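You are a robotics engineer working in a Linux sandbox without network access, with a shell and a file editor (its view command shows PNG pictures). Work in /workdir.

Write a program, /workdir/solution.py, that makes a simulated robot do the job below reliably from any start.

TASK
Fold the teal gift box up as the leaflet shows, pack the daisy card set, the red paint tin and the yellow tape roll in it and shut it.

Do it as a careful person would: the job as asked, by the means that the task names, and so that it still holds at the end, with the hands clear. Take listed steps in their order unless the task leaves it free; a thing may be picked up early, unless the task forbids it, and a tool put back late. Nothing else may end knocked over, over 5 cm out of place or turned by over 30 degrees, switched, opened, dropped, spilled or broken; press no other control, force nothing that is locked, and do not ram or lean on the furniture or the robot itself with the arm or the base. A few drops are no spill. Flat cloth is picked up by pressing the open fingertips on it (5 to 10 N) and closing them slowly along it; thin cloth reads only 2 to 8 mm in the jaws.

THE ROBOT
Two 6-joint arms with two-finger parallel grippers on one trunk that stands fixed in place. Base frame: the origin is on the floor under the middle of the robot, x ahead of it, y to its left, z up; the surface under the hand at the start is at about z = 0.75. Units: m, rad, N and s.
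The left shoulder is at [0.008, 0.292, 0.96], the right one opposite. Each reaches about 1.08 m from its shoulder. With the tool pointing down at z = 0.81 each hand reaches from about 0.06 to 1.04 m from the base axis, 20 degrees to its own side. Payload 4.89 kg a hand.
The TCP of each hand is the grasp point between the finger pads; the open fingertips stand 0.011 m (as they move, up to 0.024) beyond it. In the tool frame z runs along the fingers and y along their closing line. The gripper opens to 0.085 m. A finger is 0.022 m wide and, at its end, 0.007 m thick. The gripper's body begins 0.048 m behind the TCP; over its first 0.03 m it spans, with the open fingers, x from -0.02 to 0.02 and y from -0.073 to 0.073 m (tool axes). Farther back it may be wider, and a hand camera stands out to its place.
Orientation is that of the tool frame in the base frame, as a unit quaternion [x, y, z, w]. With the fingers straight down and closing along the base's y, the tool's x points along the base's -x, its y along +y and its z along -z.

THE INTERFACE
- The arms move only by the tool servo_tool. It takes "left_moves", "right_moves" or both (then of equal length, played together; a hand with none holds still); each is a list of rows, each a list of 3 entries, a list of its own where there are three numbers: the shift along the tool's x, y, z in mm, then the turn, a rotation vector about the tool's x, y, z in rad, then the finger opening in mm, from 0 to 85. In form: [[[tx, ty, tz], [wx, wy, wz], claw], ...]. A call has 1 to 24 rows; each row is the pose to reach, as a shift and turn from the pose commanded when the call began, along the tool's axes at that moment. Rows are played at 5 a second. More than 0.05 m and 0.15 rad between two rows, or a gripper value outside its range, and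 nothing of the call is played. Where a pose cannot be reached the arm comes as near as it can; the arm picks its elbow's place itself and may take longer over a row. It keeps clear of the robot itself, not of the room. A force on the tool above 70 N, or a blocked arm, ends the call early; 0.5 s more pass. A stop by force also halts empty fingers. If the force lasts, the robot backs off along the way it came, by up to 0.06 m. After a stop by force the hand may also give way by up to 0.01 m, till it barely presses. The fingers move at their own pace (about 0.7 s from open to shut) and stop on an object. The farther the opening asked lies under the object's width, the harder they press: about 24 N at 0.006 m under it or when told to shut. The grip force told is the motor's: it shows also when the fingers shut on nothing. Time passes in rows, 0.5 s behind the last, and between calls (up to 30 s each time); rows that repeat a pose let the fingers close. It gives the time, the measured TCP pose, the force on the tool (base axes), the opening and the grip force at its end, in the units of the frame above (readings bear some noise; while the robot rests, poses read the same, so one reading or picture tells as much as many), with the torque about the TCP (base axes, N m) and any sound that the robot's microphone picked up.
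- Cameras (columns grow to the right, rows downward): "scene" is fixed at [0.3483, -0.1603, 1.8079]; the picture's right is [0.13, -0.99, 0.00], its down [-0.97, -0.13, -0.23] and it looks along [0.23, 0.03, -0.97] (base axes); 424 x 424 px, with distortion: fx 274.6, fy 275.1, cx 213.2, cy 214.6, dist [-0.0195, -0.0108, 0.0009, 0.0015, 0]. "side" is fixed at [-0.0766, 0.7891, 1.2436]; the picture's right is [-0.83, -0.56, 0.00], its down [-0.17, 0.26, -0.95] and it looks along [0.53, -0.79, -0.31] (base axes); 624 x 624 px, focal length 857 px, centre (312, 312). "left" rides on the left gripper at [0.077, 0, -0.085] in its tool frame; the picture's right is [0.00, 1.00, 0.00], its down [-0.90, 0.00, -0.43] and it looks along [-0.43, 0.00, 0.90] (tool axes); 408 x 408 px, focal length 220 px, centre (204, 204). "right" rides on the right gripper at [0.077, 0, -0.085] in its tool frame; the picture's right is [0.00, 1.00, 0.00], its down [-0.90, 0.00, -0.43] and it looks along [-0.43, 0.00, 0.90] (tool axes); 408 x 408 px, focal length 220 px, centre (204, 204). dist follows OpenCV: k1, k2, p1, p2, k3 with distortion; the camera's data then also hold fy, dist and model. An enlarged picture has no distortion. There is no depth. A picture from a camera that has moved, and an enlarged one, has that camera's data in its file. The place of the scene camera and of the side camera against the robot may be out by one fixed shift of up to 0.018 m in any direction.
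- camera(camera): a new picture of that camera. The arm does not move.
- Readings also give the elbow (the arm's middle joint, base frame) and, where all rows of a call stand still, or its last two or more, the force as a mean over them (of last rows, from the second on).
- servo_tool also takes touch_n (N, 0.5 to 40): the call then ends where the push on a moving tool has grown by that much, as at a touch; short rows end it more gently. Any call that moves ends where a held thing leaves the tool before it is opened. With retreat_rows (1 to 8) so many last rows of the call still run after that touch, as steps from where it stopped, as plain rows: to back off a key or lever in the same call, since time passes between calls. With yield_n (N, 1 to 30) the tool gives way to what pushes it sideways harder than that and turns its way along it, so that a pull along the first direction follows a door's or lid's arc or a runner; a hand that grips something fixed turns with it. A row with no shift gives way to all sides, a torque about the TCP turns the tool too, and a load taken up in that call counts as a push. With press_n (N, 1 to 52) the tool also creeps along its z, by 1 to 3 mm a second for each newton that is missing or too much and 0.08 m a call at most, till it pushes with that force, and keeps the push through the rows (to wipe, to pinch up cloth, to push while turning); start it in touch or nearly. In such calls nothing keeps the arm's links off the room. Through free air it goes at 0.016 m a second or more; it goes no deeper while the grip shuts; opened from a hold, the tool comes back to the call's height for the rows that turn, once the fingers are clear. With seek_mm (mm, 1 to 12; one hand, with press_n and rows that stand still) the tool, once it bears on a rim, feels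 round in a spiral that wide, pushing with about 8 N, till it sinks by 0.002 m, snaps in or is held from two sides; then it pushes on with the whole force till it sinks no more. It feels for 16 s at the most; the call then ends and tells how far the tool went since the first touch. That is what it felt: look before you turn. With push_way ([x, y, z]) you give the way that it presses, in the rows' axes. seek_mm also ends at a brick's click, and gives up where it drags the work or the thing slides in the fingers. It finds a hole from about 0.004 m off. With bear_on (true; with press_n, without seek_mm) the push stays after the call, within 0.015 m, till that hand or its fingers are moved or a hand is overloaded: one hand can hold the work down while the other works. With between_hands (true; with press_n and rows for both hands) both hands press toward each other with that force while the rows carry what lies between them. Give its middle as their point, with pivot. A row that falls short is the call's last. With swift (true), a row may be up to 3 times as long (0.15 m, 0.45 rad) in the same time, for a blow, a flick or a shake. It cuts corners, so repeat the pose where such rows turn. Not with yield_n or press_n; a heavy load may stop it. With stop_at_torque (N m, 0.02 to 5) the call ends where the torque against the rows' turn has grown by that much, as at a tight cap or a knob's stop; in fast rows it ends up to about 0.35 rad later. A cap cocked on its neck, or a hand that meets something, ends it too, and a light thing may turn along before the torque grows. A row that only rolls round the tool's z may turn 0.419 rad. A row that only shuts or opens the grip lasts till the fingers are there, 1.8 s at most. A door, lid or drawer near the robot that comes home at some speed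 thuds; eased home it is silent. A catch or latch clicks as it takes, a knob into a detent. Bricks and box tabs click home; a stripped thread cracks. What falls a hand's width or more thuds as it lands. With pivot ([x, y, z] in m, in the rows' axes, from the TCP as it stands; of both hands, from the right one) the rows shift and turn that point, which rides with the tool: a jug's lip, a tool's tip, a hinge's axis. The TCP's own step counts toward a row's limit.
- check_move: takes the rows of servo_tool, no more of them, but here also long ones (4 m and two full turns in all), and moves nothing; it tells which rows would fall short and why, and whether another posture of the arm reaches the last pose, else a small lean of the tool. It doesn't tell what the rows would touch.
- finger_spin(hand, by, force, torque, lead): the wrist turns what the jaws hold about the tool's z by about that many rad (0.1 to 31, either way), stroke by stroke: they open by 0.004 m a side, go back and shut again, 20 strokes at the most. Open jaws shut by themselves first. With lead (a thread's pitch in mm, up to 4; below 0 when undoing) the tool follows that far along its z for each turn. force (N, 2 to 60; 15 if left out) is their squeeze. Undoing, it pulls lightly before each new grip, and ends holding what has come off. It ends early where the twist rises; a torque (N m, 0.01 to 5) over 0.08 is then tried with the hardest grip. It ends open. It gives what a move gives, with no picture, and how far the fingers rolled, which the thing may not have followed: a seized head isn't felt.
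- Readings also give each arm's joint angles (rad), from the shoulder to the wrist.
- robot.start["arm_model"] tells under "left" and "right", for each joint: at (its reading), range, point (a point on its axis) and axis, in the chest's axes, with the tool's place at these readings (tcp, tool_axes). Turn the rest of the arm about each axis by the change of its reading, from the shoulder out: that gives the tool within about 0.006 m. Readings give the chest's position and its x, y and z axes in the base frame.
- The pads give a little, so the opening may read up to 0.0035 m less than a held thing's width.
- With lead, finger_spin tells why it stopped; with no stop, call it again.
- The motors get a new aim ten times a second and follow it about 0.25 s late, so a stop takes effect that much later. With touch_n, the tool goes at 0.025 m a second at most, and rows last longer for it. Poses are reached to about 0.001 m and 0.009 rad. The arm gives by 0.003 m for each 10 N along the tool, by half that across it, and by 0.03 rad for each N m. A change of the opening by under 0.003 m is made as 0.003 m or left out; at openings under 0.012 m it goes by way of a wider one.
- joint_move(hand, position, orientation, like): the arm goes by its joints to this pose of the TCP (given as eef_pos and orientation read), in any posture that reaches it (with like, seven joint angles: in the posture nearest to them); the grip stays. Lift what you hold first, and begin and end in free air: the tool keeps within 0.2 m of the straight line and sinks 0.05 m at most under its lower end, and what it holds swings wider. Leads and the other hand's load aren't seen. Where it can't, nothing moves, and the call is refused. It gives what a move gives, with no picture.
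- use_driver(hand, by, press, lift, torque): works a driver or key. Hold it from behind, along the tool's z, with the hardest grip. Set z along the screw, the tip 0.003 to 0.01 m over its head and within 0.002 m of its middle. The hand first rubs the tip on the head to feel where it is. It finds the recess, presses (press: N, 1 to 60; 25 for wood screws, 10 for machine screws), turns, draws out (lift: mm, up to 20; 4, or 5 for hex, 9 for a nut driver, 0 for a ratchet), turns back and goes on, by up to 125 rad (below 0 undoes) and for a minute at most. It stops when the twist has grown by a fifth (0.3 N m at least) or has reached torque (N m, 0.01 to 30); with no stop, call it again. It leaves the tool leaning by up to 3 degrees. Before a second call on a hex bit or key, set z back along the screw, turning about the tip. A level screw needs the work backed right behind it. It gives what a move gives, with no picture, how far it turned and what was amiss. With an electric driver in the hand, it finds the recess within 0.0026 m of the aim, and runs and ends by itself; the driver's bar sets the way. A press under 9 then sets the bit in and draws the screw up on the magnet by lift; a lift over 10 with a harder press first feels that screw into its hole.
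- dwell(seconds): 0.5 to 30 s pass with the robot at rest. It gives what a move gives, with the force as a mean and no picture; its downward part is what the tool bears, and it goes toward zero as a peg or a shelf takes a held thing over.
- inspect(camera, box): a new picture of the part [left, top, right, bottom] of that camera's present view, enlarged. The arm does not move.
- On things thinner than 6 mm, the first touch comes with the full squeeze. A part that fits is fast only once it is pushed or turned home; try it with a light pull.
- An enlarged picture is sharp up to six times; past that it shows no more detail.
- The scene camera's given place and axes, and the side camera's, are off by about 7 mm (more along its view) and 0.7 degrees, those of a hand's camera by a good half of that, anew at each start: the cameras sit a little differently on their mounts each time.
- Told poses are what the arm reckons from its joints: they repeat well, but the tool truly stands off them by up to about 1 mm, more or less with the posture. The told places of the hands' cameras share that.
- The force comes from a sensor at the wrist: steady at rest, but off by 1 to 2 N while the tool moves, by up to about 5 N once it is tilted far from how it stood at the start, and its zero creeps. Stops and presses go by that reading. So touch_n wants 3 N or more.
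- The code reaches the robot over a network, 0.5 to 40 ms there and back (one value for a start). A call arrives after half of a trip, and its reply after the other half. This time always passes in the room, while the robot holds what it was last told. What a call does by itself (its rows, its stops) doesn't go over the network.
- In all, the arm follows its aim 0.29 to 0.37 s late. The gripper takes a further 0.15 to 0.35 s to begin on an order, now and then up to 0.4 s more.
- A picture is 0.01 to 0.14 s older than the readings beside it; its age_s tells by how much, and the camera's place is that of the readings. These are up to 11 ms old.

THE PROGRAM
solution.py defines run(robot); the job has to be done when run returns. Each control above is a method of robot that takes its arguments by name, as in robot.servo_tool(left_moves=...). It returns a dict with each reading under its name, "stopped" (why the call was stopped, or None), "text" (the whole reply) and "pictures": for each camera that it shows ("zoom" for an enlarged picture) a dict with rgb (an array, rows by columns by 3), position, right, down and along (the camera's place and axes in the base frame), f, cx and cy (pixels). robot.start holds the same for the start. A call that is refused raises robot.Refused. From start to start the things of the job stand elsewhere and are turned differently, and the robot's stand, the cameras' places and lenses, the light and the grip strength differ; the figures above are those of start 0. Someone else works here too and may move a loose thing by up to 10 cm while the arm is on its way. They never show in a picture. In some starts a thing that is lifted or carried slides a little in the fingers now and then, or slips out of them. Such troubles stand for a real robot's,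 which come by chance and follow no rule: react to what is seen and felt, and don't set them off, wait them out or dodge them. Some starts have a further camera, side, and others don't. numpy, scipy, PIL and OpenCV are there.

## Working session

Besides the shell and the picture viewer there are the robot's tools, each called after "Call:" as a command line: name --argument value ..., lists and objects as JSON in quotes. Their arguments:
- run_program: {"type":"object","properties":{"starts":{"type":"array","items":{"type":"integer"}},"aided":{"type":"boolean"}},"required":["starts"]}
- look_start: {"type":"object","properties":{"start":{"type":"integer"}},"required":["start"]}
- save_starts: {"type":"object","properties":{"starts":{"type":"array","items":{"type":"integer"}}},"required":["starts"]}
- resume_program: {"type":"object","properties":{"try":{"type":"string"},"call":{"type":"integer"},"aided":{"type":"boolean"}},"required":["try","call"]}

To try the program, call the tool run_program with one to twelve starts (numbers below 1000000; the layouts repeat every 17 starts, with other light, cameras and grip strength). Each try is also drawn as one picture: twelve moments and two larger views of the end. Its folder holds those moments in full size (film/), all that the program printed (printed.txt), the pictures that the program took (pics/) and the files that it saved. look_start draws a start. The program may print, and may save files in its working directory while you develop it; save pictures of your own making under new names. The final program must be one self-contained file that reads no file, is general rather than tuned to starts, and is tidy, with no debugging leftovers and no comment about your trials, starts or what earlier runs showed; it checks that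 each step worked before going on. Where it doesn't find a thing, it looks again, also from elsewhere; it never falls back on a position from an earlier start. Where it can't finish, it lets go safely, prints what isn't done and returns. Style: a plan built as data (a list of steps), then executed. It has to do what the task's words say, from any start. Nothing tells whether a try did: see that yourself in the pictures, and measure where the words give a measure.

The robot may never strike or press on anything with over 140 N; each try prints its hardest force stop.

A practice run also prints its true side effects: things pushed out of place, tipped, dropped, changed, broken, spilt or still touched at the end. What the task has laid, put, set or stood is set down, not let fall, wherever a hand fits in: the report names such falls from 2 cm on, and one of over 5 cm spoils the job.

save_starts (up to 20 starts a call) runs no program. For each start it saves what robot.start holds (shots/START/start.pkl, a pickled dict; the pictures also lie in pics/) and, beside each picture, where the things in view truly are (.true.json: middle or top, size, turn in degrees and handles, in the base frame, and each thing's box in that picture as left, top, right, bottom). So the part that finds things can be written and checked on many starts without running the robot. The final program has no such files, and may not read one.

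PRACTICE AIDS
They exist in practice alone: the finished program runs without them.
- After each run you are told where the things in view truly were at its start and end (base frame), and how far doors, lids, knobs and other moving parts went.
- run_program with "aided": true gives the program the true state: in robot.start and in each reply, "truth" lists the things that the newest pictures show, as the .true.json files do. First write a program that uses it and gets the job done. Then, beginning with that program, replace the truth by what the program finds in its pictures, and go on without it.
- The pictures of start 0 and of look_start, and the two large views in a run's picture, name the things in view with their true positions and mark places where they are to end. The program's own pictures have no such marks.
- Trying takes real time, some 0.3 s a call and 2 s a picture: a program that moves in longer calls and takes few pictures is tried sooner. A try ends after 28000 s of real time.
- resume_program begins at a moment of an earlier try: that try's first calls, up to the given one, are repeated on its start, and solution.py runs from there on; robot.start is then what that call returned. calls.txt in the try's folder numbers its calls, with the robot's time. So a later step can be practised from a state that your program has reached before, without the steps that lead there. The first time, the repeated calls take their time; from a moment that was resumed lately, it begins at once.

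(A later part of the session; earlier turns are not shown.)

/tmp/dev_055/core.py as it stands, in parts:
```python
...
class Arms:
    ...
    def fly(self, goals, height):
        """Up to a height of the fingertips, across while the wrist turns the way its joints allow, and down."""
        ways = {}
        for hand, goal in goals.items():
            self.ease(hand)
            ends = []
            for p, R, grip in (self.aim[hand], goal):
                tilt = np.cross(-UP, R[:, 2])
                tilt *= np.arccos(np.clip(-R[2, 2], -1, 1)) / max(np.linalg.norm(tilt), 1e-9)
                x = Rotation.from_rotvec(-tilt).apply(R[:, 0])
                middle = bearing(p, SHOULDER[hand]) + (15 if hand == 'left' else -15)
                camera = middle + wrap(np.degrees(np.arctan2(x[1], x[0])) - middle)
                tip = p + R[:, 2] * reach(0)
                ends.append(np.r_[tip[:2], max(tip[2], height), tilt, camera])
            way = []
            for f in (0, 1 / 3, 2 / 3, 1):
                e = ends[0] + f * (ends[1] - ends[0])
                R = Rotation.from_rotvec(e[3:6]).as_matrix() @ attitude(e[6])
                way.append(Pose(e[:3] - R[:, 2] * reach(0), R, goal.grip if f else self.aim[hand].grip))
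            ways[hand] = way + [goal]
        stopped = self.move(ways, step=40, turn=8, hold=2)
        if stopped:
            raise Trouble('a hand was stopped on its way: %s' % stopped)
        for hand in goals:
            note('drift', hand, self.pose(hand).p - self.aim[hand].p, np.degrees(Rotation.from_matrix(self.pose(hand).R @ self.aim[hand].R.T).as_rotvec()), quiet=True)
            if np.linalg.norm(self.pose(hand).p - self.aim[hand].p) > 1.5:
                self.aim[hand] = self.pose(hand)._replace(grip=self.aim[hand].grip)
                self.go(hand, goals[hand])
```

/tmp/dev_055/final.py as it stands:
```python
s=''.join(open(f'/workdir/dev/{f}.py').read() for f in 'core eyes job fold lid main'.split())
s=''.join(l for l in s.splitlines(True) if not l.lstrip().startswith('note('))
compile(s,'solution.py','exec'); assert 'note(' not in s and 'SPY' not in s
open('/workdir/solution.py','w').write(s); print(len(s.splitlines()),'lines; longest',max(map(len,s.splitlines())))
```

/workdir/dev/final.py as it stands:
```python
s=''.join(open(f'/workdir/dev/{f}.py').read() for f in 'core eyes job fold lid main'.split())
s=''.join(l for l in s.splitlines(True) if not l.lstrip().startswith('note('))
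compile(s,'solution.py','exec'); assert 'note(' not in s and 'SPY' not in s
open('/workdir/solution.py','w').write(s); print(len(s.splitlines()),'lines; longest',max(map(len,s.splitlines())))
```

```bash
cd /workdir; python3 dev/final.py; cp solution.py dev/solution_059.py; python3 - <<'E'
import ast,re
s=open('/workdir/solution.py').read(); t=ast.parse(s)
names=[n.name for n in ast.walk(t) if isinstance(n,(ast.FunctionDef,ast.ClassDef))]+[x.id for n in t.body if isinstance(n,ast.Assign) for x in ast.walk(n.targets[0]) if isinstance(x,ast.Name)]
print('unused:',[n for n in names if len(re.findall(r'\b%s\b'%n,s))<2])
for f in ast.walk(t):
    if isinstance(f,ast.FunctionDef):
        st={n.id for n in ast.walk(f) if isinstance(n,ast.Name) and isinstance(n.ctx,ast.Store)}; ld={n.id for n in ast.walk(f) if isinstance(n,ast.Name) and isinstance(n.ctx,ast.Load)}
        if st-ld-{'_'}: print(f.name,st-ld-{'_'})
E
grep -n 'open(\|truth\|print(' solution.py; sed -n '/^Step = /,$p' solution.py
```

```text
1182 lines; longest 139
unused: ['run']
fly {'grip'}
261:def footprint(item):
268:    corners = footprint(item)
273:    return lambda eye: [(footprint(item) + (floor + item.height) * UP, True)]
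738:        x, y, _ = local(self.box, placed(self.items[item], footprint(item))).T
1181:            print('Not done: %s (%s).' % (', '.join(s.what for s in PLAN[number:-1]), amiss))
Step = namedtuple('Step', 'what skill args tries', defaults=((), 4))
PLAN = [
    Step('clear the way for the blank', Job.clear),
    Step('bring the blank in front of the robot', Job.bring),
    Step('clear the room around the blank', Job.clear),
    Step('line up the hand cameras', Job.calibrate),
    *[Step('fold up the %s side' % side, Job.fold_side, (side,)) for side in SIDE],
    *[Step('fold in the %s %s ear' % (side, end), Job.fold_ear, (side, end)) for end in ('back', 'front') for side in SIDE],
    Step('raise the front wall', Job.raise_front),
    Step('roll the inner wall over till its tabs click', Job.roll_front),
    Step('move the tray into reach', Job.shift_tray),
    Step('raise the back wall', Job.raise_back),
    Step('bend the left wing', Job.bend, ('left wing', 120)),
    Step('fold in the left wing', Job.squeeze, ('left wing',)),
    Step('bend the right wing', Job.bend, ('right wing', 120)),
    Step('fold in the right wing', Job.squeeze, ('right wing',)),
    Step('fold in the flap', Job.bend, ('flap', 97)),
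    *[Step('pack the ' + item.name, Job.pack, (item,), tries=7) for item in ITEMS],
    Step('see that all three lie in the box', Job.check_contents),
    Step('shut the lid', Job.shut),
    Step('take the hands clear', Job.retire),
]


def attempt(job, skill, *args):
    """Returns what was amiss, or None."""
    try:
        return None if skill(job, *args) else 'its check failed'
    except Exception as trouble:
        return str(trouble) or type(trouble).__name__


def perform(job, step):
    """Does a step, and after letting go does it again if its own check fails; returns what stayed amiss, or None."""
    for _ in range(step.tries):
        amiss = attempt(job, step.skill, *step.args)
        if not amiss:
            break
        attempt(job, Job.back_off)
    return amiss


def run(robot):
    job = Job(robot)
    for number, step in enumerate(PLAN):
        amiss = perform(job, step)
        if amiss:
            perform(job, PLAN[-1])
            print('Not done: %s (%s).' % (', '.join(s.what for s in PLAN[number:-1]), amiss))
            return
```

```bash
cd /workdir; sed -i 's/for p, R, grip in (self.aim\[hand\], goal):/for p, R, _ in (self.aim[hand], goal):/' dev/core.py; python3 dev/final.py; cp solution.py dev/solution_059.py
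```

```text
1182 lines; longest 139
```

Call:
run_program --starts '[2006,2008,2009,2010,2018,2011,2012,2020,2019,2007,2014,2021]'

```text
start 2006: the program ran to its end; ended at 772 s after 372 calls; force stops 0; side effects: none; picture: runs/059_start2006/film.png
truly, at the start (base frame, m): teal gift box middle [0.581, -0.145, 0.751], turned 107.0 degrees; daisy card set middle [0.385, 0.001, 0.759], turned 161.0 degrees; teal gift box inside top [0.58, -0.146, 0.753], turned 107.0 degrees; red paint tin middle [0.7, 0.033, 0.76], turned -59.0 degrees; yellow tape roll middle [0.632, -0.427, 0.759], turned 10.0 degrees; teal gift box right side middle [0.549, -0.04, 0.751], turned to 0.0 degrees (shut 90.0, open 0.0); teal gift box right front ear middle [0.634, -0.014, 0.751], turned to 0.0 degrees (shut 90.0, open 0.0); teal gift box right back ear middle [0.465, -0.066, 0.751], turned to 0.0 degrees (shut 90.0, open 0.0); teal gift box front wall middle [0.666, -0.119, 0.751], turned to -0.0 degrees (shut 90.0, open 0.0); teal gift box wall top middle [0.687, -0.113, 0.751], turned to -0.0 degrees (shut 90.0, open 0.0); teal gift box inner wall middle [0.708, -0.106, 0.751], turned to 0.0 degrees (shut 90.0, open 0.0); teal gift box right lid wing middle [0.385, -0.1, 0.751], turned to 0.0 degrees (shut 90.0, open 0.0); teal gift box left back ear middle [0.53, -0.277, 0.751], turned to 0.0 degrees (shut 90.0, open 0.0); teal gift box left lid wing middle [0.445, -0.293, 0.751], turned to 0.0 degrees (shut 90.0, open 0.0); teal gift box back wall middle [0.497, -0.171, 0.751], turned to -0.0 degrees (shut 90.0, open 0.0); teal gift box left side middle [0.614, -0.251, 0.751], turned to 0.0 degrees (shut 90.0, open 0.0)
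truly, at the end (base frame, m): teal gift box middle [0.583, 0.041, 0.751], turned -1.0 degrees; daisy card set middle [0.627, 0.043, 0.762], turned 89.0 degrees; teal gift box inside top [0.583, 0.043, 0.753], turned -1.0 degrees; red paint tin middle [0.55, 0.069, 0.763], turned 0.0 degrees; yellow tape roll middle [0.545, 0.016, 0.762], turned 114.0 degrees; teal gift box left back ear middle [0.514, 0.108, 0.77], turned to 89.2 degrees (shut 90.0, open 0.0); teal gift box back wall middle [0.584, 0.111, 0.771], turned to 86.8 degrees (shut 90.0, open 0.0); teal gift box right back ear middle [0.654, 0.106, 0.771], turned to 89.2 degrees (shut 90.0, open 0.0); leaflet middle [0.81, -0.554, 0.883], turned -102.0 degrees; teal gift box left lid wing middle [0.497, 0.047, 0.773], turned to 93.9 degrees (shut 90.0, open 0.0); teal gift box lid middle [0.583, 0.048, 0.787], turned to 95.2 degrees (shut 90.0, open 0.0); teal gift box left side middle [0.491, 0.042, 0.771], turned to 89.6 degrees (shut 90.0, open 0.0)
truly, parts that move: teal gift box right side turns from 90 (shut) to 0 (open) degrees: 0 at the start, 0 to 160.8 on the way, 89.4 at the end; teal gift box right front ear turns from 90 (shut) to 0 (open) degrees: 0 at the start, -78.8 to 155.5 on the way, 89.5 at the end; teal gift box right back ear turns from 90 (shut) to 0 (open) degrees: 0 at the start, -78.8 to 154.4 on the way, 89.2 at the end; teal gift box front wall turns from 90 (shut) to 0 (open) degrees: -0 at the start, -0 to 90.8 on the way, 89.2 at the end; teal gift box wall top turns from 90 (shut) to 0 (open) degrees: -0 at the start, -0 to 93.9 on the way, 86.8 at the end; teal gift box inner wall turns from 90 (shut) to 0 (open) degrees: 0 at the start, 0 to 123 on the way, 92.1 at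 the end; teal gift box right lid wing turns from 90 (shut) to 0 (open) degrees: 0 at the start, 0 to 169.5 on the way, 98.7 at the end; teal gift box left back ear turns from 90 (shut) to 0 (open) degrees: 0 at the start, -78.9 to 156 on the way, 89.2 at the end

start 2008: the program ran to its end; ended at 807 s after 366 calls; force stops 0; side effects: none; picture: runs/059_start2008/film.png
truly, at the start (base frame, m): teal gift box middle [0.478, -0.203, 0.751], turned -64.0 degrees; daisy card set middle [0.441, -0.012, 0.759], turned 61.0 degrees; teal gift box inside top [0.48, -0.203, 0.753], turned -64.0 degrees; red paint tin middle [0.741, 0.097, 0.76], turned 37.0 degrees; yellow tape roll middle [0.409, -0.402, 0.759], turned 133.0 degrees; teal gift box right front ear middle [0.447, -0.342, 0.751], turned to 0.0 degrees (shut 90.0, open 0.0); teal gift box right side middle [0.527, -0.303, 0.751], turned to 0.0 degrees (shut 90.0, open 0.0); teal gift box left lid wing middle [0.59, -0.036, 0.751], turned to 0.0 degrees (shut 90.0, open 0.0); teal gift box inner wall middle [0.359, -0.262, 0.751], turned to 0.0 degrees (shut 90.0, open 0.0); teal gift box wall top middle [0.379, -0.252, 0.751], turned to -0.0 degrees (shut 90.0, open 0.0); teal gift box front wall middle [0.399, -0.242, 0.751], turned to -0.0 degrees (shut 90.0, open 0.0); teal gift box left back ear middle [0.508, -0.066, 0.751], turned to 0.0 degrees (shut 90.0, open 0.0); teal gift box right back ear middle [0.605, -0.264, 0.751], turned to 0.0 degrees (shut 90.0, open 0.0); teal gift box left side middle [0.43, -0.104, 0.751], turned to 0.0 degrees (shut 90.0, open 0.0); teal gift box lid middle [0.632, -0.128, 0.751], turned to 0.0 degrees (shut 90.0, open 0.0); teal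 gift box lid flap middle [0.703, -0.093, 0.751], turned to 0.0 degrees (shut 90.0, open 0.0)
truly, at the end (base frame, m): teal gift box middle [0.585, 0.042, 0.751], turned -2.0 degrees; daisy card set middle [0.629, 0.042, 0.762], turned 89.0 degrees; teal gift box inside top [0.585, 0.044, 0.753], turned -2.0 degrees; red paint tin middle [0.553, 0.07, 0.763], turned -2.0 degrees; yellow tape roll middle [0.546, 0.015, 0.762], turned -128.0 degrees; teal gift box left back ear middle [0.517, 0.11, 0.771], turned to 89.2 degrees (shut 90.0, open 0.0); teal gift box back wall middle [0.587, 0.112, 0.771], turned to 86.8 degrees (shut 90.0, open 0.0); teal gift box right back ear middle [0.657, 0.106, 0.771], turned to 89.2 degrees (shut 90.0, open 0.0); teal gift box left lid wing middle [0.501, 0.05, 0.773], turned to 99.9 degrees (shut 90.0, open 0.0); teal gift box lid middle [0.585, 0.049, 0.787], turned to 95.1 degrees (shut 90.0, open 0.0); teal gift box left side middle [0.493, 0.045, 0.771], turned to 89.4 degrees (shut 90.0, open 0.0)
truly, parts that move: teal gift box right front ear turns from 90 (shut) to 0 (open) degrees: 0 at the start, -78.9 to 154 on the way, 89.5 at the end; teal gift box right side turns from 90 (shut) to 0 (open) degrees: 0 at the start, 0 to 161 on the way, 89.4 at the end; teal gift box left lid wing turns from 90 (shut) to 0 (open) degrees: 0 at the start, -0.2 to 171.3 on the way, 99.9 at the end; teal gift box inner wall turns from 90 (shut) to 0 (open) degrees: 0 at the start, 0 to 124.6 on the way, 91.8 at the end; teal gift box wall top turns from 90 (shut) to 0 (open) degrees: -0 at the start, -0 to 94 on the way, 87.1 at the end; teal gift box front wall turns from 90 (shut) to 0 (open) degrees: -0 at the start, -0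 to 90.8 on the way, 89.2 at the end; teal gift box left back ear turns from 90 (shut) to 0 (open) degrees: 0 at the start, -78.9 to 154.5 on the way, 89.2 at the end; teal gift box right back ear turns from 90 (shut) to 0 (open) degrees: 0 at the start, -78.9 to 154.5 on the way, 89.2 at the end

start 2009: the program ran to its end; ended at 802 s after 389 calls; force stops 0; side effects: none; picture: runs/059_start2009/film.png
truly, at the start (base frame, m): teal gift box middle [0.492, -0.118, 0.751], turned 72.0 degrees; daisy card set middle [0.457, 0.112, 0.759], turned 169.0 degrees; teal gift box inside top [0.491, -0.117, 0.753], turned 72.0 degrees; red paint tin middle [0.636, 0.155, 0.76], turned 167.0 degrees; yellow tape roll middle [0.534, -0.362, 0.759], turned 26.0 degrees; teal gift box left front ear middle [0.543, -0.25, 0.751], turned to 0.0 degrees (shut 90.0, open 0.0); teal gift box inner wall middle [0.619, -0.158, 0.751], turned to 0.0 degrees (shut 90.0, open 0.0); teal gift box wall top middle [0.598, -0.152, 0.751], turned to -0.0 degrees (shut 90.0, open 0.0); teal gift box left side middle [0.458, -0.223, 0.751], turned to 0.0 degrees (shut 90.0, open 0.0); teal gift box front wall middle [0.576, -0.145, 0.751], turned to -0.0 degrees (shut 90.0, open 0.0); leaflet middle [0.842, -0.482, 0.883], turned -108.0 degrees; teal gift box right side middle [0.526, -0.012, 0.751], turned to 0.0 degrees (shut 90.0, open 0.0); teal gift box right back ear middle [0.443, 0.014, 0.751], turned to 0.0 degrees (shut 90.0, open 0.0); teal gift box left back ear middle [0.375, -0.196, 0.751], turned to 0.0 degrees (shut 90.0, open 0.0); teal gift box right front ear middle [0.611, -0.04, 0.751], turned to 0.0 degrees (shut 90.0, open 0.0); teal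 gift box right lid wing middle [0.358, 0.032, 0.751], turned to 0.0 degrees (shut 90.0, open 0.0)
truly, at the end (base frame, m): teal gift box middle [0.583, 0.043, 0.751], turned -1.0 degrees; daisy card set middle [0.627, 0.043, 0.762], turned 90.0 degrees; teal gift box inside top [0.583, 0.045, 0.753], turned -1.0 degrees; red paint tin middle [0.548, 0.071, 0.763], turned 180.0 degrees; yellow tape roll middle [0.544, 0.019, 0.762], turned 123.0 degrees; teal gift box left back ear middle [0.513, 0.11, 0.771], turned to 89.2 degrees (shut 90.0, open 0.0); teal gift box back wall middle [0.583, 0.114, 0.771], turned to 86.5 degrees (shut 90.0, open 0.0); teal gift box right back ear middle [0.653, 0.109, 0.771], turned to 89.2 degrees (shut 90.0, open 0.0); teal gift box lid middle [0.583, 0.051, 0.791], turned to 91.8 degrees (shut 90.0, open 0.0); teal gift box left lid wing middle [0.497, 0.049, 0.777], turned to 93.0 degrees (shut 90.0, open 0.0); teal gift box left side middle [0.491, 0.044, 0.771], turned to 89.2 degrees (shut 90.0, open 0.0); leaflet middle [0.842, -0.482, 0.883], turned -108.0 degrees
truly, parts that move: teal gift box left front ear turns from 90 (shut) to 0 (open) degrees: 0 at the start, -78.9 to 155.2 on the way, 89.5 at the end; teal gift box inner wall turns from 90 (shut) to 0 (open) degrees: 0 at the start, 0 to 124.7 on the way, 91.2 at the end; teal gift box wall top turns from 90 (shut) to 0 (open) degrees: -0 at the start, -0.1 to 94.6 on the way, 87.7 at the end; teal gift box left side turns from 90 (shut) to 0 (open) degrees: 0 at the start, 0 to 161.6 on the way, 89.2 at the end; teal gift box front wall turns from 90 (shut) to 0 (open) degrees: -0 at the start, -0 to 90.7 on the way, 89.2 at the end; teal gift box right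 side turns from 90 (shut) to 0 (open) degrees: 0 at the start, 0 to 160.8 on the way, 89.3 at the end; teal gift box right back ear turns from 90 (shut) to 0 (open) degrees: 0 at the start, -78.9 to 153 on the way, 89.2 at the end; teal gift box left back ear turns from 90 (shut) to 0 (open) degrees: 0 at the start, -78.9 to 154.8 on the way, 89.2 at the end

start 2010: the program ran to its end; ended at 852 s after 407 calls; force stops 0; side effects: none; picture: runs/059_start2010/film.png
truly, at the start (base frame, m): teal gift box middle [0.68, -0.107, 0.751], turned -61.0 degrees; daisy card set middle [0.547, 0.1, 0.759], turned 107.0 degrees; teal gift box inside top [0.681, -0.106, 0.753], turned -61.0 degrees; red paint tin middle [0.673, 0.088, 0.76], turned -64.0 degrees; yellow tape roll middle [0.436, -0.158, 0.759], turned -96.0 degrees; teal gift box right front ear middle [0.654, -0.246, 0.751], turned to 0.0 degrees (shut 90.0, open 0.0); teal gift box right side middle [0.733, -0.204, 0.751], turned to 0.0 degrees (shut 90.0, open 0.0); teal gift box wall top middle [0.583, -0.16, 0.751], turned to -0.0 degrees (shut 90.0, open 0.0); teal gift box front wall middle [0.602, -0.149, 0.751], turned to -0.0 degrees (shut 90.0, open 0.0); teal gift box inner wall middle [0.563, -0.17, 0.751], turned to 0.0 degrees (shut 90.0, open 0.0); leaflet middle [0.864, -0.492, 0.883], turned -101.0 degrees; teal gift box right back ear middle [0.809, -0.162, 0.751], turned to 0.0 degrees (shut 90.0, open 0.0); teal gift box left side middle [0.627, -0.009, 0.751], turned to 0.0 degrees (shut 90.0, open 0.0); teal gift box left back ear middle [0.704, 0.032, 0.751], turned to 0.0 degrees (shut 90.0, open 0.0); teal gift box left front ear middle [0.549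, -0.052, 0.751], turned to 0.0 degrees (shut 90.0, open 0.0); teal gift box back wall middle [0.757, -0.064, 0.751], turned to -0.0 degrees (shut 90.0, open 0.0)
truly, at the end (base frame, m): teal gift box middle [0.583, 0.037, 0.751], turned 0.0 degrees; daisy card set middle [0.627, 0.041, 0.762], turned 90.0 degrees; teal gift box inside top [0.583, 0.039, 0.753], turned 0.0 degrees; red paint tin middle [0.55, 0.063, 0.763], turned 0.0 degrees; yellow tape roll middle [0.546, 0.01, 0.762], turned 167.0 degrees; teal gift box left back ear middle [0.514, 0.103, 0.771], turned to 89.2 degrees (shut 90.0, open 0.0); teal gift box back wall middle [0.584, 0.107, 0.771], turned to 86.7 degrees (shut 90.0, open 0.0); teal gift box right back ear middle [0.654, 0.102, 0.771], turned to 89.2 degrees (shut 90.0, open 0.0); teal gift box lid middle [0.583, 0.044, 0.788], turned to 94.2 degrees (shut 90.0, open 0.0); teal gift box left lid wing middle [0.498, 0.042, 0.774], turned to 95.7 degrees (shut 90.0, open 0.0); teal gift box left side middle [0.491, 0.038, 0.771], turned to 89.4 degrees (shut 90.0, open 0.0)
truly, parts that move: teal gift box right front ear turns from 90 (shut) to 0 (open) degrees: 0 at the start, -78.9 to 154.8 on the way, 89.5 at the end; teal gift box right side turns from 90 (shut) to 0 (open) degrees: 0 at the start, 0 to 160.8 on the way, 89.3 at the end; teal gift box wall top turns from 90 (shut) to 0 (open) degrees: -0 at the start, -0 to 94.8 on the way, 88 at the end; teal gift box front wall turns from 90 (shut) to 0 (open) degrees: -0 at the start, -0 to 90.7 on the way, 89.2 at the end; teal gift box inner wall turns from 90 (shut) to 0 (open) degrees: 0 at the start, 0 to 126.2 on the way, 90.9 at the end; teal gift box right back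 ear turns from 90 (shut) to 0 (open) degrees: 0 at the start, -78.9 to 152.8 on the way, 89.2 at the end; teal gift box left side turns from 90 (shut) to 0 (open) degrees: 0 at the start, 0 to 161.4 on the way, 89.4 at the end; teal gift box left back ear turns from 90 (shut) to 0 (open) degrees: 0 at the start, -78.9 to 155.6 on the way, 89.2 at the end

start 2018: the program ran to its end; ended at 781 s after 365 calls; force stops 0; side effects: none; picture: runs/059_start2018/film.png
truly, at the start (base frame, m): teal gift box middle [0.532, -0.197, 0.751], turned -67.0 degrees; daisy card set middle [0.401, 0.045, 0.759], turned 25.0 degrees; teal gift box inside top [0.533, -0.196, 0.753], turned -67.0 degrees; red paint tin middle [0.642, 0.051, 0.76], turned -36.0 degrees; yellow tape roll middle [0.447, -0.442, 0.759], turned 108.0 degrees; teal gift box right front ear middle [0.493, -0.334, 0.751], turned to 0.0 degrees (shut 90.0, open 0.0); teal gift box left back ear middle [0.569, -0.061, 0.751], turned to 0.0 degrees (shut 90.0, open 0.0); teal gift box inner wall middle [0.41, -0.249, 0.751], turned to 0.0 degrees (shut 90.0, open 0.0); teal gift box wall top middle [0.43, -0.24, 0.751], turned to -0.0 degrees (shut 90.0, open 0.0); teal gift box left lid wing middle [0.652, -0.036, 0.751], turned to 0.0 degrees (shut 90.0, open 0.0); teal gift box right side middle [0.575, -0.299, 0.751], turned to 0.0 degrees (shut 90.0, open 0.0); teal gift box front wall middle [0.45, -0.232, 0.751], turned to -0.0 degrees (shut 90.0, open 0.0); teal gift box left side middle [0.488, -0.095, 0.751], turned to 0.0 degrees (shut 90.0, open 0.0); teal gift box back wall middle [0.613, -0.162, 0.751], turned to -0.0 degrees (shut 90.0, open 0.0); teal gift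 box lid middle [0.689, -0.13, 0.751], turned to 0.0 degrees (shut 90.0, open 0.0); teal gift box left front ear middle [0.406, -0.13, 0.751], turned to 0.0 degrees (shut 90.0, open 0.0)
truly, at the end (base frame, m): teal gift box middle [0.584, 0.04, 0.751], turned -1.0 degrees; daisy card set middle [0.628, 0.039, 0.762], turned -91.0 degrees; teal gift box inside top [0.584, 0.042, 0.753], turned -1.0 degrees; red paint tin middle [0.552, 0.067, 0.763], turned -1.0 degrees; yellow tape roll middle [0.546, 0.013, 0.762], turned -144.0 degrees; teal gift box left back ear middle [0.516, 0.108, 0.771], turned to 89.2 degrees (shut 90.0, open 0.0); teal gift box back wall middle [0.586, 0.11, 0.771], turned to 86.5 degrees (shut 90.0, open 0.0); leaflet middle [0.802, -0.533, 0.883], turned -98.0 degrees; teal gift box right back ear middle [0.655, 0.105, 0.771], turned to 89.2 degrees (shut 90.0, open 0.0); teal gift box left lid wing middle [0.5, 0.046, 0.778], turned to 100.2 degrees (shut 90.0, open 0.0); teal gift box lid middle [0.584, 0.047, 0.791], turned to 91.8 degrees (shut 90.0, open 0.0); teal gift box left side middle [0.492, 0.042, 0.771], turned to 89.5 degrees (shut 90.0, open 0.0)
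truly, parts that move: teal gift box right front ear turns from 90 (shut) to 0 (open) degrees: 0 at the start, -78.9 to 155.6 on the way, 89.5 at the end; teal gift box left back ear turns from 90 (shut) to 0 (open) degrees: 0 at the start, -78.9 to 154.6 on the way, 89.2 at the end; teal gift box inner wall turns from 90 (shut) to 0 (open) degrees: 0 at the start, 0 to 123.4 on the way, 90.8 at the end; teal gift box wall top turns from 90 (shut) to 0 (open) degrees: -0 at the start, -0.1 to 94.5 on the way, 88.1 at the end; teal gift box left lid wing turns from 90 (shut) to 0 (open) degrees: 0 at the start, -0.1 to 172 on the way, 100.2 at the end; teal gift box right side turns from 90 (shut) to 0 (open) degrees: 0 at the start, 0 to 160.9 on the way, 89.4 at the end; teal gift box front wall turns from 90 (shut) to 0 (open) degrees: -0 at the start, -0 to 90.7 on the way, 89.2 at the end; teal gift box left side turns from 90 (shut) to 0 (open) degrees: 0 at the start, 0 to 161.5 on the way, 89.5 at the end

start 2011: the program ran to its end; ended at 791 s after 376 calls; force stops 0; side effects: none; picture: runs/059_start2011/film.png
truly, at the start (base frame, m): teal gift box middle [0.497, -0.067, 0.751], turned -127.0 degrees; daisy card set middle [0.512, 0.139, 0.759], turned -79.0 degrees; teal gift box inside top [0.499, -0.068, 0.753], turned -127.0 degrees; red paint tin middle [0.619, 0.129, 0.76], turned 38.0 degrees; yellow tape roll middle [0.53, -0.381, 0.759], turned -93.0 degrees; leaflet middle [0.805, -0.498, 0.883], turned -101.0 degrees; teal gift box right lid wing middle [0.576, -0.252, 0.751], turned to 0.0 degrees (shut 90.0, open 0.0); teal gift box left front ear middle [0.492, 0.075, 0.751], turned to 0.0 degrees (shut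 90.0, open 0.0); teal gift box lid flap middle [0.697, -0.217, 0.751], turned to 0.0 degrees (shut 90.0, open 0.0); teal gift box left side middle [0.564, 0.021, 0.751], turned to 0.0 degrees (shut 90.0, open 0.0); teal gift box right back ear middle [0.501, -0.208, 0.751], turned to 0.0 degrees (shut 90.0, open 0.0); teal gift box lid middle [0.634, -0.17, 0.751], turned to 0.0 degrees (shut 90.0, open 0.0); teal gift box inner wall middle [0.391, 0.013, 0.751], turned to 0.0 degrees (shut 90.0, open 0.0); teal gift box wall top middle [0.409, -0.001, 0.751], turned to -0.0 degrees (shut 90.0, open 0.0); teal gift box front wall middle [0.427, -0.014, 0.751], turned to -0.0 degrees (shut 90.0, open 0.0); teal gift box back wall middle [0.568, -0.12, 0.751], turned to -0.0 degrees (shut 90.0, open 0.0)
truly, at the end (base frame, m): teal gift box middle [0.582, 0.035, 0.751], turned -2.0 degrees; daisy card set middle [0.627, 0.036, 0.762], turned -92.0 degrees; teal gift box inside top [0.582, 0.037, 0.753], turned -2.0 degrees; red paint tin middle [0.549, 0.064, 0.763], turned -2.0 degrees; yellow tape roll middle [0.544, 0.01, 0.762], turned 6.0 degrees; teal gift box left back ear middle [0.514, 0.103, 0.77], turned to 89.2 degrees (shut 90.0, open 0.0); teal gift box back wall middle [0.584, 0.105, 0.771], turned to 86.8 degrees (shut 90.0, open 0.0); leaflet middle [0.805, -0.498, 0.883], turned -101.0 degrees; teal gift box right back ear middle [0.654, 0.099, 0.77], turned to 89.2 degrees (shut 90.0, open 0.0); teal gift box left lid wing middle [0.498, 0.042, 0.774], turned to 101.5 degrees (shut 90.0, open 0.0); teal gift box lid middle [0.582, 0.042, 0.788], turned to 94.4 degrees (shut 90.0, open 0.0); teal gift box left side middle [0.49, 0.038, 0.771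], turned to 89.6 degrees (shut 90.0, open 0.0)
truly, parts that move: teal gift box right lid wing turns from 90 (shut) to 0 (open) degrees: 0 at the start, 0 to 171.7 on the way, 101.1 at the end; teal gift box left front ear turns from 90 (shut) to 0 (open) degrees: 0 at the start, -78.9 to 155.4 on the way, 89.5 at the end; teal gift box lid flap turns from 90 (shut) to 0 (open) degrees: 0 at the start, -0.3 to 111.3 on the way, 84.8 at the end; teal gift box left side turns from 90 (shut) to 0 (open) degrees: 0 at the start, 0 to 161.5 on the way, 89.6 at the end; teal gift box right back ear turns from 90 (shut) to 0 (open) degrees: 0 at the start, -78.9 to 156.1 on the way, 89.2 at the end; teal gift box lid turns from 90 (shut) to 0 (open) degrees: 0 at the start, 0 to 94.4 on the way, 94.4 at the end; teal gift box inner wall turns from 90 (shut) to 0 (open) degrees: 0 at the start, 0 to 121.8 on the way, 91.8 at the end; teal gift box wall top turns from 90 (shut) to 0 (open) degrees: -0 at the start, -0 to 93.8 on the way, 87.1 at the end

start 2012: the program ran to its end; ended at 793 s after 374 calls; force stops 0; side effects: none; picture: runs/059_start2012/film.png
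truly, at the start (base frame, m): teal gift box middle [0.548, -0.13, 0.751], turned 100.0 degrees; daisy card set middle [0.575, 0.126, 0.759], turned -11.0 degrees; teal gift box inside top [0.547, -0.13, 0.753], turned 100.0 degrees; red paint tin middle [0.782, 0.001, 0.76], turned 166.0 degrees; yellow tape roll middle [0.773, -0.157, 0.759], turned -66.0 degrees; leaflet middle [0.822, -0.456, 0.883], turned -84.0 degrees; teal gift box left side middle [0.567, -0.239, 0.751], turned to 0.0 degrees (shut 90.0, open 0.0); teal gift box left front ear middle [0.655, -0.223, 0.751], turned to 0.0 degrees (shut 90.0, open 0.0); teal gift box left back ear middle [0.481, -0.254, 0.751], turned to 0.0 degrees (shut 90.0, open 0.0); teal gift box right side middle [0.529, -0.021, 0.751], turned to 0.0 degrees (shut 90.0, open 0.0); teal gift box right front ear middle [0.617, -0.006, 0.751], turned to 0.0 degrees (shut 90.0, open 0.0); teal gift box right back ear middle [0.443, -0.036, 0.751], turned to 0.0 degrees (shut 90.0, open 0.0); teal gift box left lid wing middle [0.395, -0.259, 0.751], turned to 0.0 degrees (shut 90.0, open 0.0); teal gift box front wall middle [0.635, -0.114, 0.751], turned to -0.0 degrees (shut 90.0, open 0.0); teal gift box back wall middle [0.461, -0.145, 0.751], turned to -0.0 degrees (shut 90.0, open 0.0); teal gift box wall top middle [0.657, -0.11, 0.751], turned to -0.0 degrees (shut 90.0, open 0.0)
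truly, at the end (base frame, m): teal gift box middle [0.583, 0.04, 0.751], turned 0.0 degrees; daisy card set middle [0.626, 0.042, 0.762], turned -90.0 degrees; teal gift box inside top [0.583, 0.041, 0.753], turned 0.0 degrees; red paint tin middle [0.549, 0.067, 0.763], turned -179.0 degrees; yellow tape roll middle [0.544, 0.012, 0.762], turned 57.0 degrees; teal gift box left back ear middle [0.513, 0.106, 0.77], turned to 89.2 degrees (shut 90.0, open 0.0); teal gift box back wall middle [0.583, 0.11, 0.771], turned to 86.8 degrees (shut 90.0, open 0.0); teal gift box right back ear middle [0.653, 0.106, 0.771], turned to 89.3 degrees (shut 90.0, open 0.0); leaflet middle [0.822, -0.456, 0.883], turned -84.0 degrees; teal gift box lid middle [0.583, 0.047, 0.787], turned to 95.4 degrees (shut 90.0, open 0.0); teal gift box left lid wing middle [0.498, 0.045, 0.773], turned to 100.2 degrees (shut 90.0, open 0.0); teal gift box left side middle [0.491, 0.04, 0.771], turned to 89.5 degrees (shut 90.0, open 0.0)
truly, parts that move: teal gift box left side turns from 90 (shut) to 0 (open) degrees: 0 at the start, 0 to 161.6 on the way, 89.5 at the end; teal gift box left front ear turns from 90 (shut) to 0 (open) degrees: 0 at the start, -78.9 to 154.4 on the way, 89.5 at the end; teal gift box left back ear turns from 90 (shut) to 0 (open) degrees: 0 at the start, -78.9 to 158.7 on the way, 89.2 at the end; teal gift box right side turns from 90 (shut) to 0 (open) degrees: 0 at the start, 0 to 160.7 on the way, 89.4 at the end; teal gift box right front ear turns from 90 (shut) to 0 (open) degrees: 0 at the start, -78.4 to 155.3 on the way, 89.5 at the end; teal gift box right back ear turns from 90 (shut) to 0 (open) degrees: 0 at the start, -78.4 to 153.4 on the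 way, 89.3 at the end; teal gift box left lid wing turns from 90 (shut) to 0 (open) degrees: 0 at the start, 0 to 172 on the way, 100.2 at the end; teal gift box front wall turns from 90 (shut) to 0 (open) degrees: -0 at the start, -0 to 90.8 on the way, 89.2 at the end

start 2020: the program ran to its end; ended at 788 s after 380 calls; force stops 0; side effects: none; picture: runs/059_start2020/film.png
truly, at the start (base frame, m): teal gift box middle [0.501, -0.187, 0.751], turned -70.0 degrees; daisy card set middle [0.566, 0.041, 0.759], turned 34.0 degrees; teal gift box inside top [0.502, -0.186, 0.753], turned -70.0 degrees; red paint tin middle [0.715, 0.036, 0.76], turned 153.0 degrees; yellow tape roll middle [0.616, -0.396, 0.759], turned -61.0 degrees; teal gift box right side middle [0.539, -0.291, 0.751], turned to 0.0 degrees (shut 90.0, open 0.0); teal gift box right front ear middle [0.455, -0.321, 0.751], turned to 0.0 degrees (shut 90.0, open 0.0); teal gift box right back ear middle [0.621, -0.26, 0.751], turned to 0.0 degrees (shut 90.0, open 0.0); teal gift box left lid wing middle [0.629, -0.032, 0.751], turned to 0.0 degrees (shut 90.0, open 0.0); teal gift box left back ear middle [0.545, -0.053, 0.751], turned to 0.0 degrees (shut 90.0, open 0.0); teal gift box front wall middle [0.418, -0.217, 0.751], turned to -0.0 degrees (shut 90.0, open 0.0); teal gift box wall top middle [0.397, -0.225, 0.751], turned to -0.0 degrees (shut 90.0, open 0.0); teal gift box right lid wing middle [0.699, -0.222, 0.751], turned to 0.0 degrees (shut 90.0, open 0.0); teal gift box back wall middle [0.583, -0.156, 0.751], turned to -0.0 degrees (shut 90.0, open 0.0); teal gift box inner wall middle [0.376, -0.233, 0.751], turned to 0.0 degrees (shut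 90.0, open 0.0); leaflet middle [0.801, -0.543, 0.883], turned -98.0 degrees
truly, at the end (base frame, m): teal gift box middle [0.587, 0.037, 0.751], turned -2.0 degrees; daisy card set middle [0.629, 0.037, 0.762], turned -92.0 degrees; teal gift box inside top [0.587, 0.039, 0.753], turned -2.0 degrees; red paint tin middle [0.553, 0.066, 0.763], turned 178.0 degrees; yellow tape roll middle [0.548, 0.014, 0.762], turned 38.0 degrees; teal gift box left back ear middle [0.519, 0.106, 0.77], turned to 89.2 degrees (shut 90.0, open 0.0); teal gift box back wall middle [0.589, 0.108, 0.771], turned to 86.9 degrees (shut 90.0, open 0.0); leaflet middle [0.801, -0.543, 0.883], turned -98.0 degrees; teal gift box right back ear middle [0.659, 0.101, 0.771], turned to 89.2 degrees (shut 90.0, open 0.0); teal gift box left lid wing middle [0.501, 0.046, 0.773], turned to 93.8 degrees (shut 90.0, open 0.0); teal gift box lid middle [0.587, 0.044, 0.787], turned to 95.5 degrees (shut 90.0, open 0.0); teal gift box left side middle [0.495, 0.041, 0.771], turned to 89.6 degrees (shut 90.0, open 0.0)
truly, parts that move: teal gift box right side turns from 90 (shut) to 0 (open) degrees: 0 at the start, 0 to 160.8 on the way, 89.5 at the end; teal gift box right front ear turns from 90 (shut) to 0 (open) degrees: 0 at the start, -78.9 to 157.5 on the way, 89.5 at the end; teal gift box right back ear turns from 90 (shut) to 0 (open) degrees: 0 at the start, -78.8 to 154.7 on the way, 89.2 at the end; teal gift box left lid wing turns from 90 (shut) to 0 (open) degrees: 0 at the start, -0.4 to 172 on the way, 93.8 at the end; teal gift box left back ear turns from 90 (shut) to 0 (open) degrees: 0 at the start, -78.9 to 150.7 on the way, 89.2 at the end; teal gift box front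 wall turns from 90 (shut) to 0 (open) degrees: -0 at the start, -0 to 90.8 on the way, 89.2 at the end; teal gift box wall top turns from 90 (shut) to 0 (open) degrees: -0 at the start, -0 to 93.9 on the way, 87.7 at the end; teal gift box right lid wing turns from 90 (shut) to 0 (open) degrees: 0 at the start, 0 to 171.2 on the way, 99.7 at the end

start 2019: the program ran to its end; ended at 836 s after 388 calls; force stops 0; side effects: none; picture: runs/059_start2019/film.png
truly, at the start (base frame, m): teal gift box middle [0.62, -0.024, 0.751], turned -60.0 degrees; daisy card set middle [0.385, 0.015, 0.759], turned -100.0 degrees; teal gift box inside top [0.622, -0.023, 0.753], turned -60.0 degrees; red paint tin middle [0.419, -0.151, 0.76], turned -31.0 degrees; yellow tape roll middle [0.641, -0.32, 0.759], turned -123.0 degrees; teal gift box left side middle [0.564, 0.071, 0.751], turned to 0.0 degrees (shut 90.0, open 0.0); teal gift box left back ear middle [0.64, 0.115, 0.751], turned to 0.0 degrees (shut 90.0, open 0.0); teal gift box right front ear middle [0.599, -0.165, 0.751], turned to 0.0 degrees (shut 90.0, open 0.0); teal gift box left front ear middle [0.488, 0.026, 0.751], turned to 0.0 degrees (shut 90.0, open 0.0); teal gift box left lid wing middle [0.719, 0.151, 0.751], turned to 0.0 degrees (shut 90.0, open 0.0); teal gift box inner wall middle [0.506, -0.091, 0.751], turned to 0.0 degrees (shut 90.0, open 0.0); teal gift box back wall middle [0.697, 0.021, 0.751], turned to -0.0 degrees (shut 90.0, open 0.0); teal gift box wall top middle [0.525, -0.08, 0.751], turned to -0.0 degrees (shut 90.0, open 0.0); teal gift box right side middle [0.676, -0.12, 0.751], turned to 0.0 degrees (shut 90.0, open 0.0); teal gift box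 front wall middle [0.544, -0.069, 0.751], turned to -0.0 degrees (shut 90.0, open 0.0); teal gift box lid middle [0.768, 0.063, 0.751], turned to 0.0 degrees (shut 90.0, open 0.0)
truly, at the end (base frame, m): teal gift box middle [0.584, 0.042, 0.751], turned -1.0 degrees; daisy card set middle [0.627, 0.041, 0.762], turned -91.0 degrees; teal gift box inside top [0.584, 0.044, 0.753], turned -1.0 degrees; red paint tin middle [0.549, 0.069, 0.763], turned 0.0 degrees; yellow tape roll middle [0.545, 0.017, 0.762], turned -29.0 degrees; teal gift box left back ear middle [0.515, 0.109, 0.77], turned to 89.2 degrees (shut 90.0, open 0.0); teal gift box back wall middle [0.584, 0.112, 0.771], turned to 86.8 degrees (shut 90.0, open 0.0); teal gift box right back ear middle [0.654, 0.107, 0.771], turned to 89.2 degrees (shut 90.0, open 0.0); teal gift box left lid wing middle [0.499, 0.048, 0.773], turned to 99.2 degrees (shut 90.0, open 0.0); teal gift box lid middle [0.584, 0.049, 0.787], turned to 95.1 degrees (shut 90.0, open 0.0); teal gift box left side middle [0.492, 0.043, 0.771], turned to 89.5 degrees (shut 90.0, open 0.0)
truly, parts that move: teal gift box left side turns from 90 (shut) to 0 (open) degrees: 0 at the start, 0 to 161.5 on the way, 89.5 at the end; teal gift box left back ear turns from 90 (shut) to 0 (open) degrees: 0 at the start, -78.9 to 155.9 on the way, 89.2 at the end; teal gift box right front ear turns from 90 (shut) to 0 (open) degrees: 0 at the start, -78.4 to 153 on the way, 89.5 at the end; teal gift box left front ear turns from 90 (shut) to 0 (open) degrees: 0 at the start, -78.9 to 153.5 on the way, 89.5 at the end; teal gift box left lid wing turns from 90 (shut) to 0 (open) degrees: 0 at the start, 0 to 169.9 on the way,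 99.2 at the end; teal gift box inner wall turns from 90 (shut) to 0 (open) degrees: 0 at the start, 0 to 121.8 on the way, 92.1 at the end; teal gift box back wall turns from 90 (shut) to 0 (open) degrees: -0 at the start, -0.2 to 90.7 on the way, 86.8 at the end; teal gift box wall top turns from 90 (shut) to 0 (open) degrees: -0 at the start, -0 to 93.6 on the way, 86.8 at the end

start 2007: the program ran to its end; ended at 833 s after 389 calls; force stops 0; side effects: none; picture: runs/059_start2007/film.png
truly, at the start (base frame, m): teal gift box middle [0.388, -0.232, 0.751], turned 147.0 degrees; daisy card set middle [0.602, 0.002, 0.759], turned -171.0 degrees; teal gift box inside top [0.387, -0.233, 0.753], turned 147.0 degrees; red paint tin middle [0.7, 0.017, 0.76], turned 66.0 degrees; yellow tape roll middle [0.699, -0.16, 0.759], turned 113.0 degrees; leaflet middle [0.808, -0.433, 0.883], turned -102.0 degrees; teal gift box left back ear middle [0.434, -0.365, 0.751], turned to 0.0 degrees (shut 90.0, open 0.0); teal gift box left side middle [0.481, -0.291, 0.751], turned to 0.0 degrees (shut 90.0, open 0.0); teal gift box left lid wing middle [0.379, -0.433, 0.751], turned to 0.0 degrees (shut 90.0, open 0.0); teal gift box left front ear middle [0.529, -0.216, 0.751], turned to 0.0 degrees (shut 90.0, open 0.0); teal gift box back wall middle [0.341, -0.306, 0.751], turned to -0.0 degrees (shut 90.0, open 0.0); teal gift box lid middle [0.296, -0.376, 0.751], turned to 0.0 degrees (shut 90.0, open 0.0); teal gift box inner wall middle [0.46, -0.12, 0.751], turned to 0.0 degrees (shut 90.0, open 0.0); teal gift box front wall middle [0.436, -0.157, 0.751], turned to -0.0 degrees (shut 90.0, open 0.0); teal gift box lid flap middle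 [0.253, -0.442, 0.751], turned to 0.0 degrees (shut 90.0, open 0.0); teal gift box wall top middle [0.448, -0.139, 0.751], turned to -0.0 degrees (shut 90.0, open 0.0)
truly, at the end (base frame, m): teal gift box middle [0.583, 0.034, 0.751], turned -1.0 degrees; daisy card set middle [0.627, 0.031, 0.762], turned 88.0 degrees; teal gift box inside top [0.583, 0.035, 0.753], turned -1.0 degrees; red paint tin middle [0.551, 0.06, 0.763], turned -1.0 degrees; yellow tape roll middle [0.544, 0.008, 0.762], turned -126.0 degrees; teal gift box left back ear middle [0.515, 0.101, 0.771], turned to 89.2 degrees (shut 90.0, open 0.0); teal gift box back wall middle [0.585, 0.104, 0.771], turned to 86.5 degrees (shut 90.0, open 0.0); leaflet middle [0.808, -0.433, 0.883], turned -102.0 degrees; teal gift box right back ear middle [0.655, 0.098, 0.771], turned to 89.2 degrees (shut 90.0, open 0.0); teal gift box left lid wing middle [0.499, 0.04, 0.777], turned to 100.3 degrees (shut 90.0, open 0.0); teal gift box lid middle [0.584, 0.041, 0.791], turned to 91.9 degrees (shut 90.0, open 0.0); teal gift box left side middle [0.492, 0.036, 0.771], turned to 89.3 degrees (shut 90.0, open 0.0)
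truly, parts that move: teal gift box left back ear turns from 90 (shut) to 0 (open) degrees: 0 at the start, -78.9 to 153.5 on the way, 89.2 at the end; teal gift box left side turns from 90 (shut) to 0 (open) degrees: 0 at the start, 0 to 161.4 on the way, 89.3 at the end; teal gift box left lid wing turns from 90 (shut) to 0 (open) degrees: 0 at the start, 0 to 171.1 on the way, 100.3 at the end; teal gift box left front ear turns from 90 (shut) to 0 (open) degrees: 0 at the start, -78.9 to 157.4 on the way, 89.5 at the end; teal gift box back wall turns from 90 (shut) to 0 (open) degrees: -0 at the start, -0.4 to 90.7 on the way, 86.5 at the end; teal gift box lid turns from 90 (shut) to 0 (open) degrees: 0 at the start, 0 to 91.9 on the way, 91.9 at the end; teal gift box inner wall turns from 90 (shut) to 0 (open) degrees: 0 at the start, 0 to 121.5 on the way, 92 at the end; teal gift box front wall turns from 90 (shut) to 0 (open) degrees: -0 at the start, -0 to 90.7 on the way, 89.2 at the end

start 2014: the program ran to its end; ended at 818 s after 397 calls; force stops 1, the hardest at 206 N; side effects: none; picture: runs/059_start2014/film.png
truly, at the start (base frame, m): teal gift box middle [0.67, -0.156, 0.751], turned -78.0 degrees; daisy card set middle [0.43, -0.248, 0.759], turned 90.0 degrees; teal gift box inside top [0.671, -0.155, 0.753], turned -78.0 degrees; red paint tin middle [0.669, 0.002, 0.76], turned 12.0 degrees; yellow tape roll middle [0.315, -0.401, 0.759], turned 11.0 degrees; teal gift box left front ear middle [0.559, -0.067, 0.751], turned to 0.0 degrees (shut 90.0, open 0.0); teal gift box left side middle [0.646, -0.047, 0.751], turned to 0.0 degrees (shut 90.0, open 0.0); teal gift box right front ear middle [0.606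, -0.282, 0.751], turned to 0.0 degrees (shut 90.0, open 0.0); teal gift box left back ear middle [0.732, -0.029, 0.751], turned to 0.0 degrees (shut 90.0, open 0.0); leaflet middle [0.782, -0.545, 0.883], turned -98.0 degrees; teal gift box right side middle [0.693, -0.264, 0.751], turned to 0.0 degrees (shut 90.0, open 0.0); teal gift box inner wall middle [0.54, -0.184, 0.751], turned to 0.0 degrees (shut 90.0, open 0.0); teal gift box wall top middle [0.562, -0.179, 0.751], turned to -0.0 degrees (shut 90.0, open 0.0); teal gift box front wall middle [0.583, -0.174, 0.751], turned to -0.0 degrees (shut 90.0, open 0.0); teal gift box left lid wing middle [0.818, -0.02, 0.751], turned to 0.0 degrees (shut 90.0, open 0.0); teal gift box right back ear middle [0.779, -0.245, 0.751], turned to 0.0 degrees (shut 90.0, open 0.0)
truly, at the end (base frame, m): teal gift box middle [0.585, 0.04, 0.751], turned -1.0 degrees; daisy card set middle [0.629, 0.037, 0.762], turned 89.0 degrees; teal gift box inside top [0.585, 0.041, 0.753], turned -1.0 degrees; red paint tin middle [0.554, 0.067, 0.763], turned -1.0 degrees; yellow tape roll middle [0.547, 0.012, 0.762], turned 118.0 degrees; teal gift box left back ear middle [0.516, 0.107, 0.77], turned to 89.2 degrees (shut 90.0, open 0.0); teal gift box back wall middle [0.586, 0.11, 0.771], turned to 86.8 degrees (shut 90.0, open 0.0); leaflet middle [0.782, -0.545, 0.883], turned -98.0 degrees; teal gift box right back ear middle [0.656, 0.105, 0.771], turned to 89.2 degrees (shut 90.0, open 0.0); teal gift box left lid wing middle [0.5, 0.046, 0.774], turned to 99.7 degrees (shut 90.0, open 0.0); teal gift box lid middle [0.585, 0.047, 0.788], turned to 94.3 degrees (shut 90.0, open 0.0); teal gift box left side middle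 [0.493, 0.041, 0.771], turned to 89.6 degrees (shut 90.0, open 0.0)
truly, parts that move: teal gift box left front ear turns from 90 (shut) to 0 (open) degrees: 0 at the start, -78.9 to 154.8 on the way, 89.5 at the end; teal gift box left side turns from 90 (shut) to 0 (open) degrees: 0 at the start, 0 to 161.5 on the way, 89.6 at the end; teal gift box right front ear turns from 90 (shut) to 0 (open) degrees: 0 at the start, -78.7 to 155.3 on the way, 89.5 at the end; teal gift box left back ear turns from 90 (shut) to 0 (open) degrees: 0 at the start, -78.9 to 156.2 on the way, 89.2 at the end; teal gift box right side turns from 90 (shut) to 0 (open) degrees: 0 at the start, 0 to 160.8 on the way, 89.1 at the end; teal gift box inner wall turns from 90 (shut) to 0 (open) degrees: 0 at the start, 0 to 122.8 on the way, 92.1 at the end; teal gift box wall top turns from 90 (shut) to 0 (open) degrees: -0 at the start, -0.1 to 93.8 on the way, 86.8 at the end; teal gift box front wall turns from 90 (shut) to 0 (open) degrees: -0 at the start, -0 to 90.7 on the way, 89.2 at the end

start 2021: the program ran to its end; ended at 863 s after 415 calls; force stops 0; side effects: none; picture: runs/059_start2021/film.png
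truly, at the start (base frame, m): teal gift box middle [0.624, -0.111, 0.751], turned -99.0 degrees; daisy card set middle [0.403, 0.013, 0.759], turned 44.0 degrees; teal gift box inside top [0.625, -0.111, 0.753], turned -99.0 degrees; red paint tin middle [0.688, 0.096, 0.76], turned -144.0 degrees; yellow tape roll middle [0.398, -0.135, 0.759], turned 91.0 degrees; teal gift box right back ear middle [0.693, -0.233, 0.751], turned to 0.0 degrees (shut 90.0, open 0.0); teal gift box right side middle [0.607, -0.22, 0.751], turned to 0.0 degrees (shut 90.0, open 0.0); teal gift box right lid wing middle [0.78, -0.237, 0.751], turned to 0.0 degrees (shut 90.0, open 0.0); teal gift box right front ear middle [0.519, -0.207, 0.751], turned to 0.0 degrees (shut 90.0, open 0.0); leaflet middle [0.812, -0.502, 0.883], turned -104.0 degrees; teal gift box back wall middle [0.711, -0.124, 0.751], turned to -0.0 degrees (shut 90.0, open 0.0); teal gift box lid middle [0.793, -0.137, 0.751], turned to 0.0 degrees (shut 90.0, open 0.0); teal gift box front wall middle [0.536, -0.098, 0.751], turned to -0.0 degrees (shut 90.0, open 0.0); teal gift box wall top middle [0.514, -0.094, 0.751], turned to -0.0 degrees (shut 90.0, open 0.0); teal gift box left side middle [0.641, -0.002, 0.751], turned to 0.0 degrees (shut 90.0, open 0.0); teal gift box inner wall middle [0.493, -0.091, 0.751], turned to 0.0 degrees (shut 90.0, open 0.0)
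truly, at the end (base frame, m): teal gift box middle [0.584, 0.037, 0.751], turned 0.0 degrees; daisy card set middle [0.628, 0.039, 0.762], turned -90.0 degrees; teal gift box inside top [0.584, 0.039, 0.753], turned 0.0 degrees; red paint tin middle [0.55, 0.065, 0.763], turned 180.0 degrees; yellow tape roll middle [0.547, 0.014, 0.763], turned 14.0 degrees; teal gift box left back ear middle [0.515, 0.103, 0.771], turned to 89.2 degrees (shut 90.0, open 0.0); teal gift box back wall middle [0.585, 0.107, 0.771], turned to 86.8 degrees (shut 90.0, open 0.0); leaflet middle [0.812, -0.502, 0.883], turned -104.0 degrees; teal gift box right back ear middle [0.654, 0.103, 0.77], turned to 89.2 degrees (shut 90.0, open 0.0); teal gift box lid middle [0.584, 0.044, 0.788], turned to 94.8 degrees (shut 90.0, open 0.0); teal gift box left lid wing middle [0.5, 0.042, 0.774], turned to 98.7 degrees (shut 90.0, open 0.0); teal gift box left side middle [0.493, 0.037, 0.771], turned to 89.2 degrees (shut 90.0, open 0.0)
truly, parts that move: teal gift box right back ear turns from 90 (shut) to 0 (open) degrees: 0 at the start, -78.9 to 157.7 on the way, 89.2 at the end; teal gift box right side turns from 90 (shut) to 0 (open) degrees: 0 at the start, 0 to 161 on the way, 89.5 at the end; teal gift box right lid wing turns from 90 (shut) to 0 (open) degrees: 0 at the start, 0 to 171.1 on the way, 99.9 at the end; teal gift box right front ear turns from 90 (shut) to 0 (open) degrees: 0 at the start, -78.9 to 153.3 on the way, 89.5 at the end; teal gift box back wall turns from 90 (shut) to 0 (open) degrees: -0 at the start, -0.3 to 90.7 on the way, 86.8 at the end; teal gift box lid turns from 90 (shut) to 0 (open) degrees: 0 at the start, 0 to 94.8 on the way, 94.8 at the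 end; teal gift box front wall turns from 90 (shut) to 0 (open) degrees: -0 at the start, -0 to 90.7 on the way, 89.2 at the end; teal gift box wall top turns from 90 (shut) to 0 (open) degrees: -0 at the start, -0 to 93.6 on the way, 87.2 at the end
```

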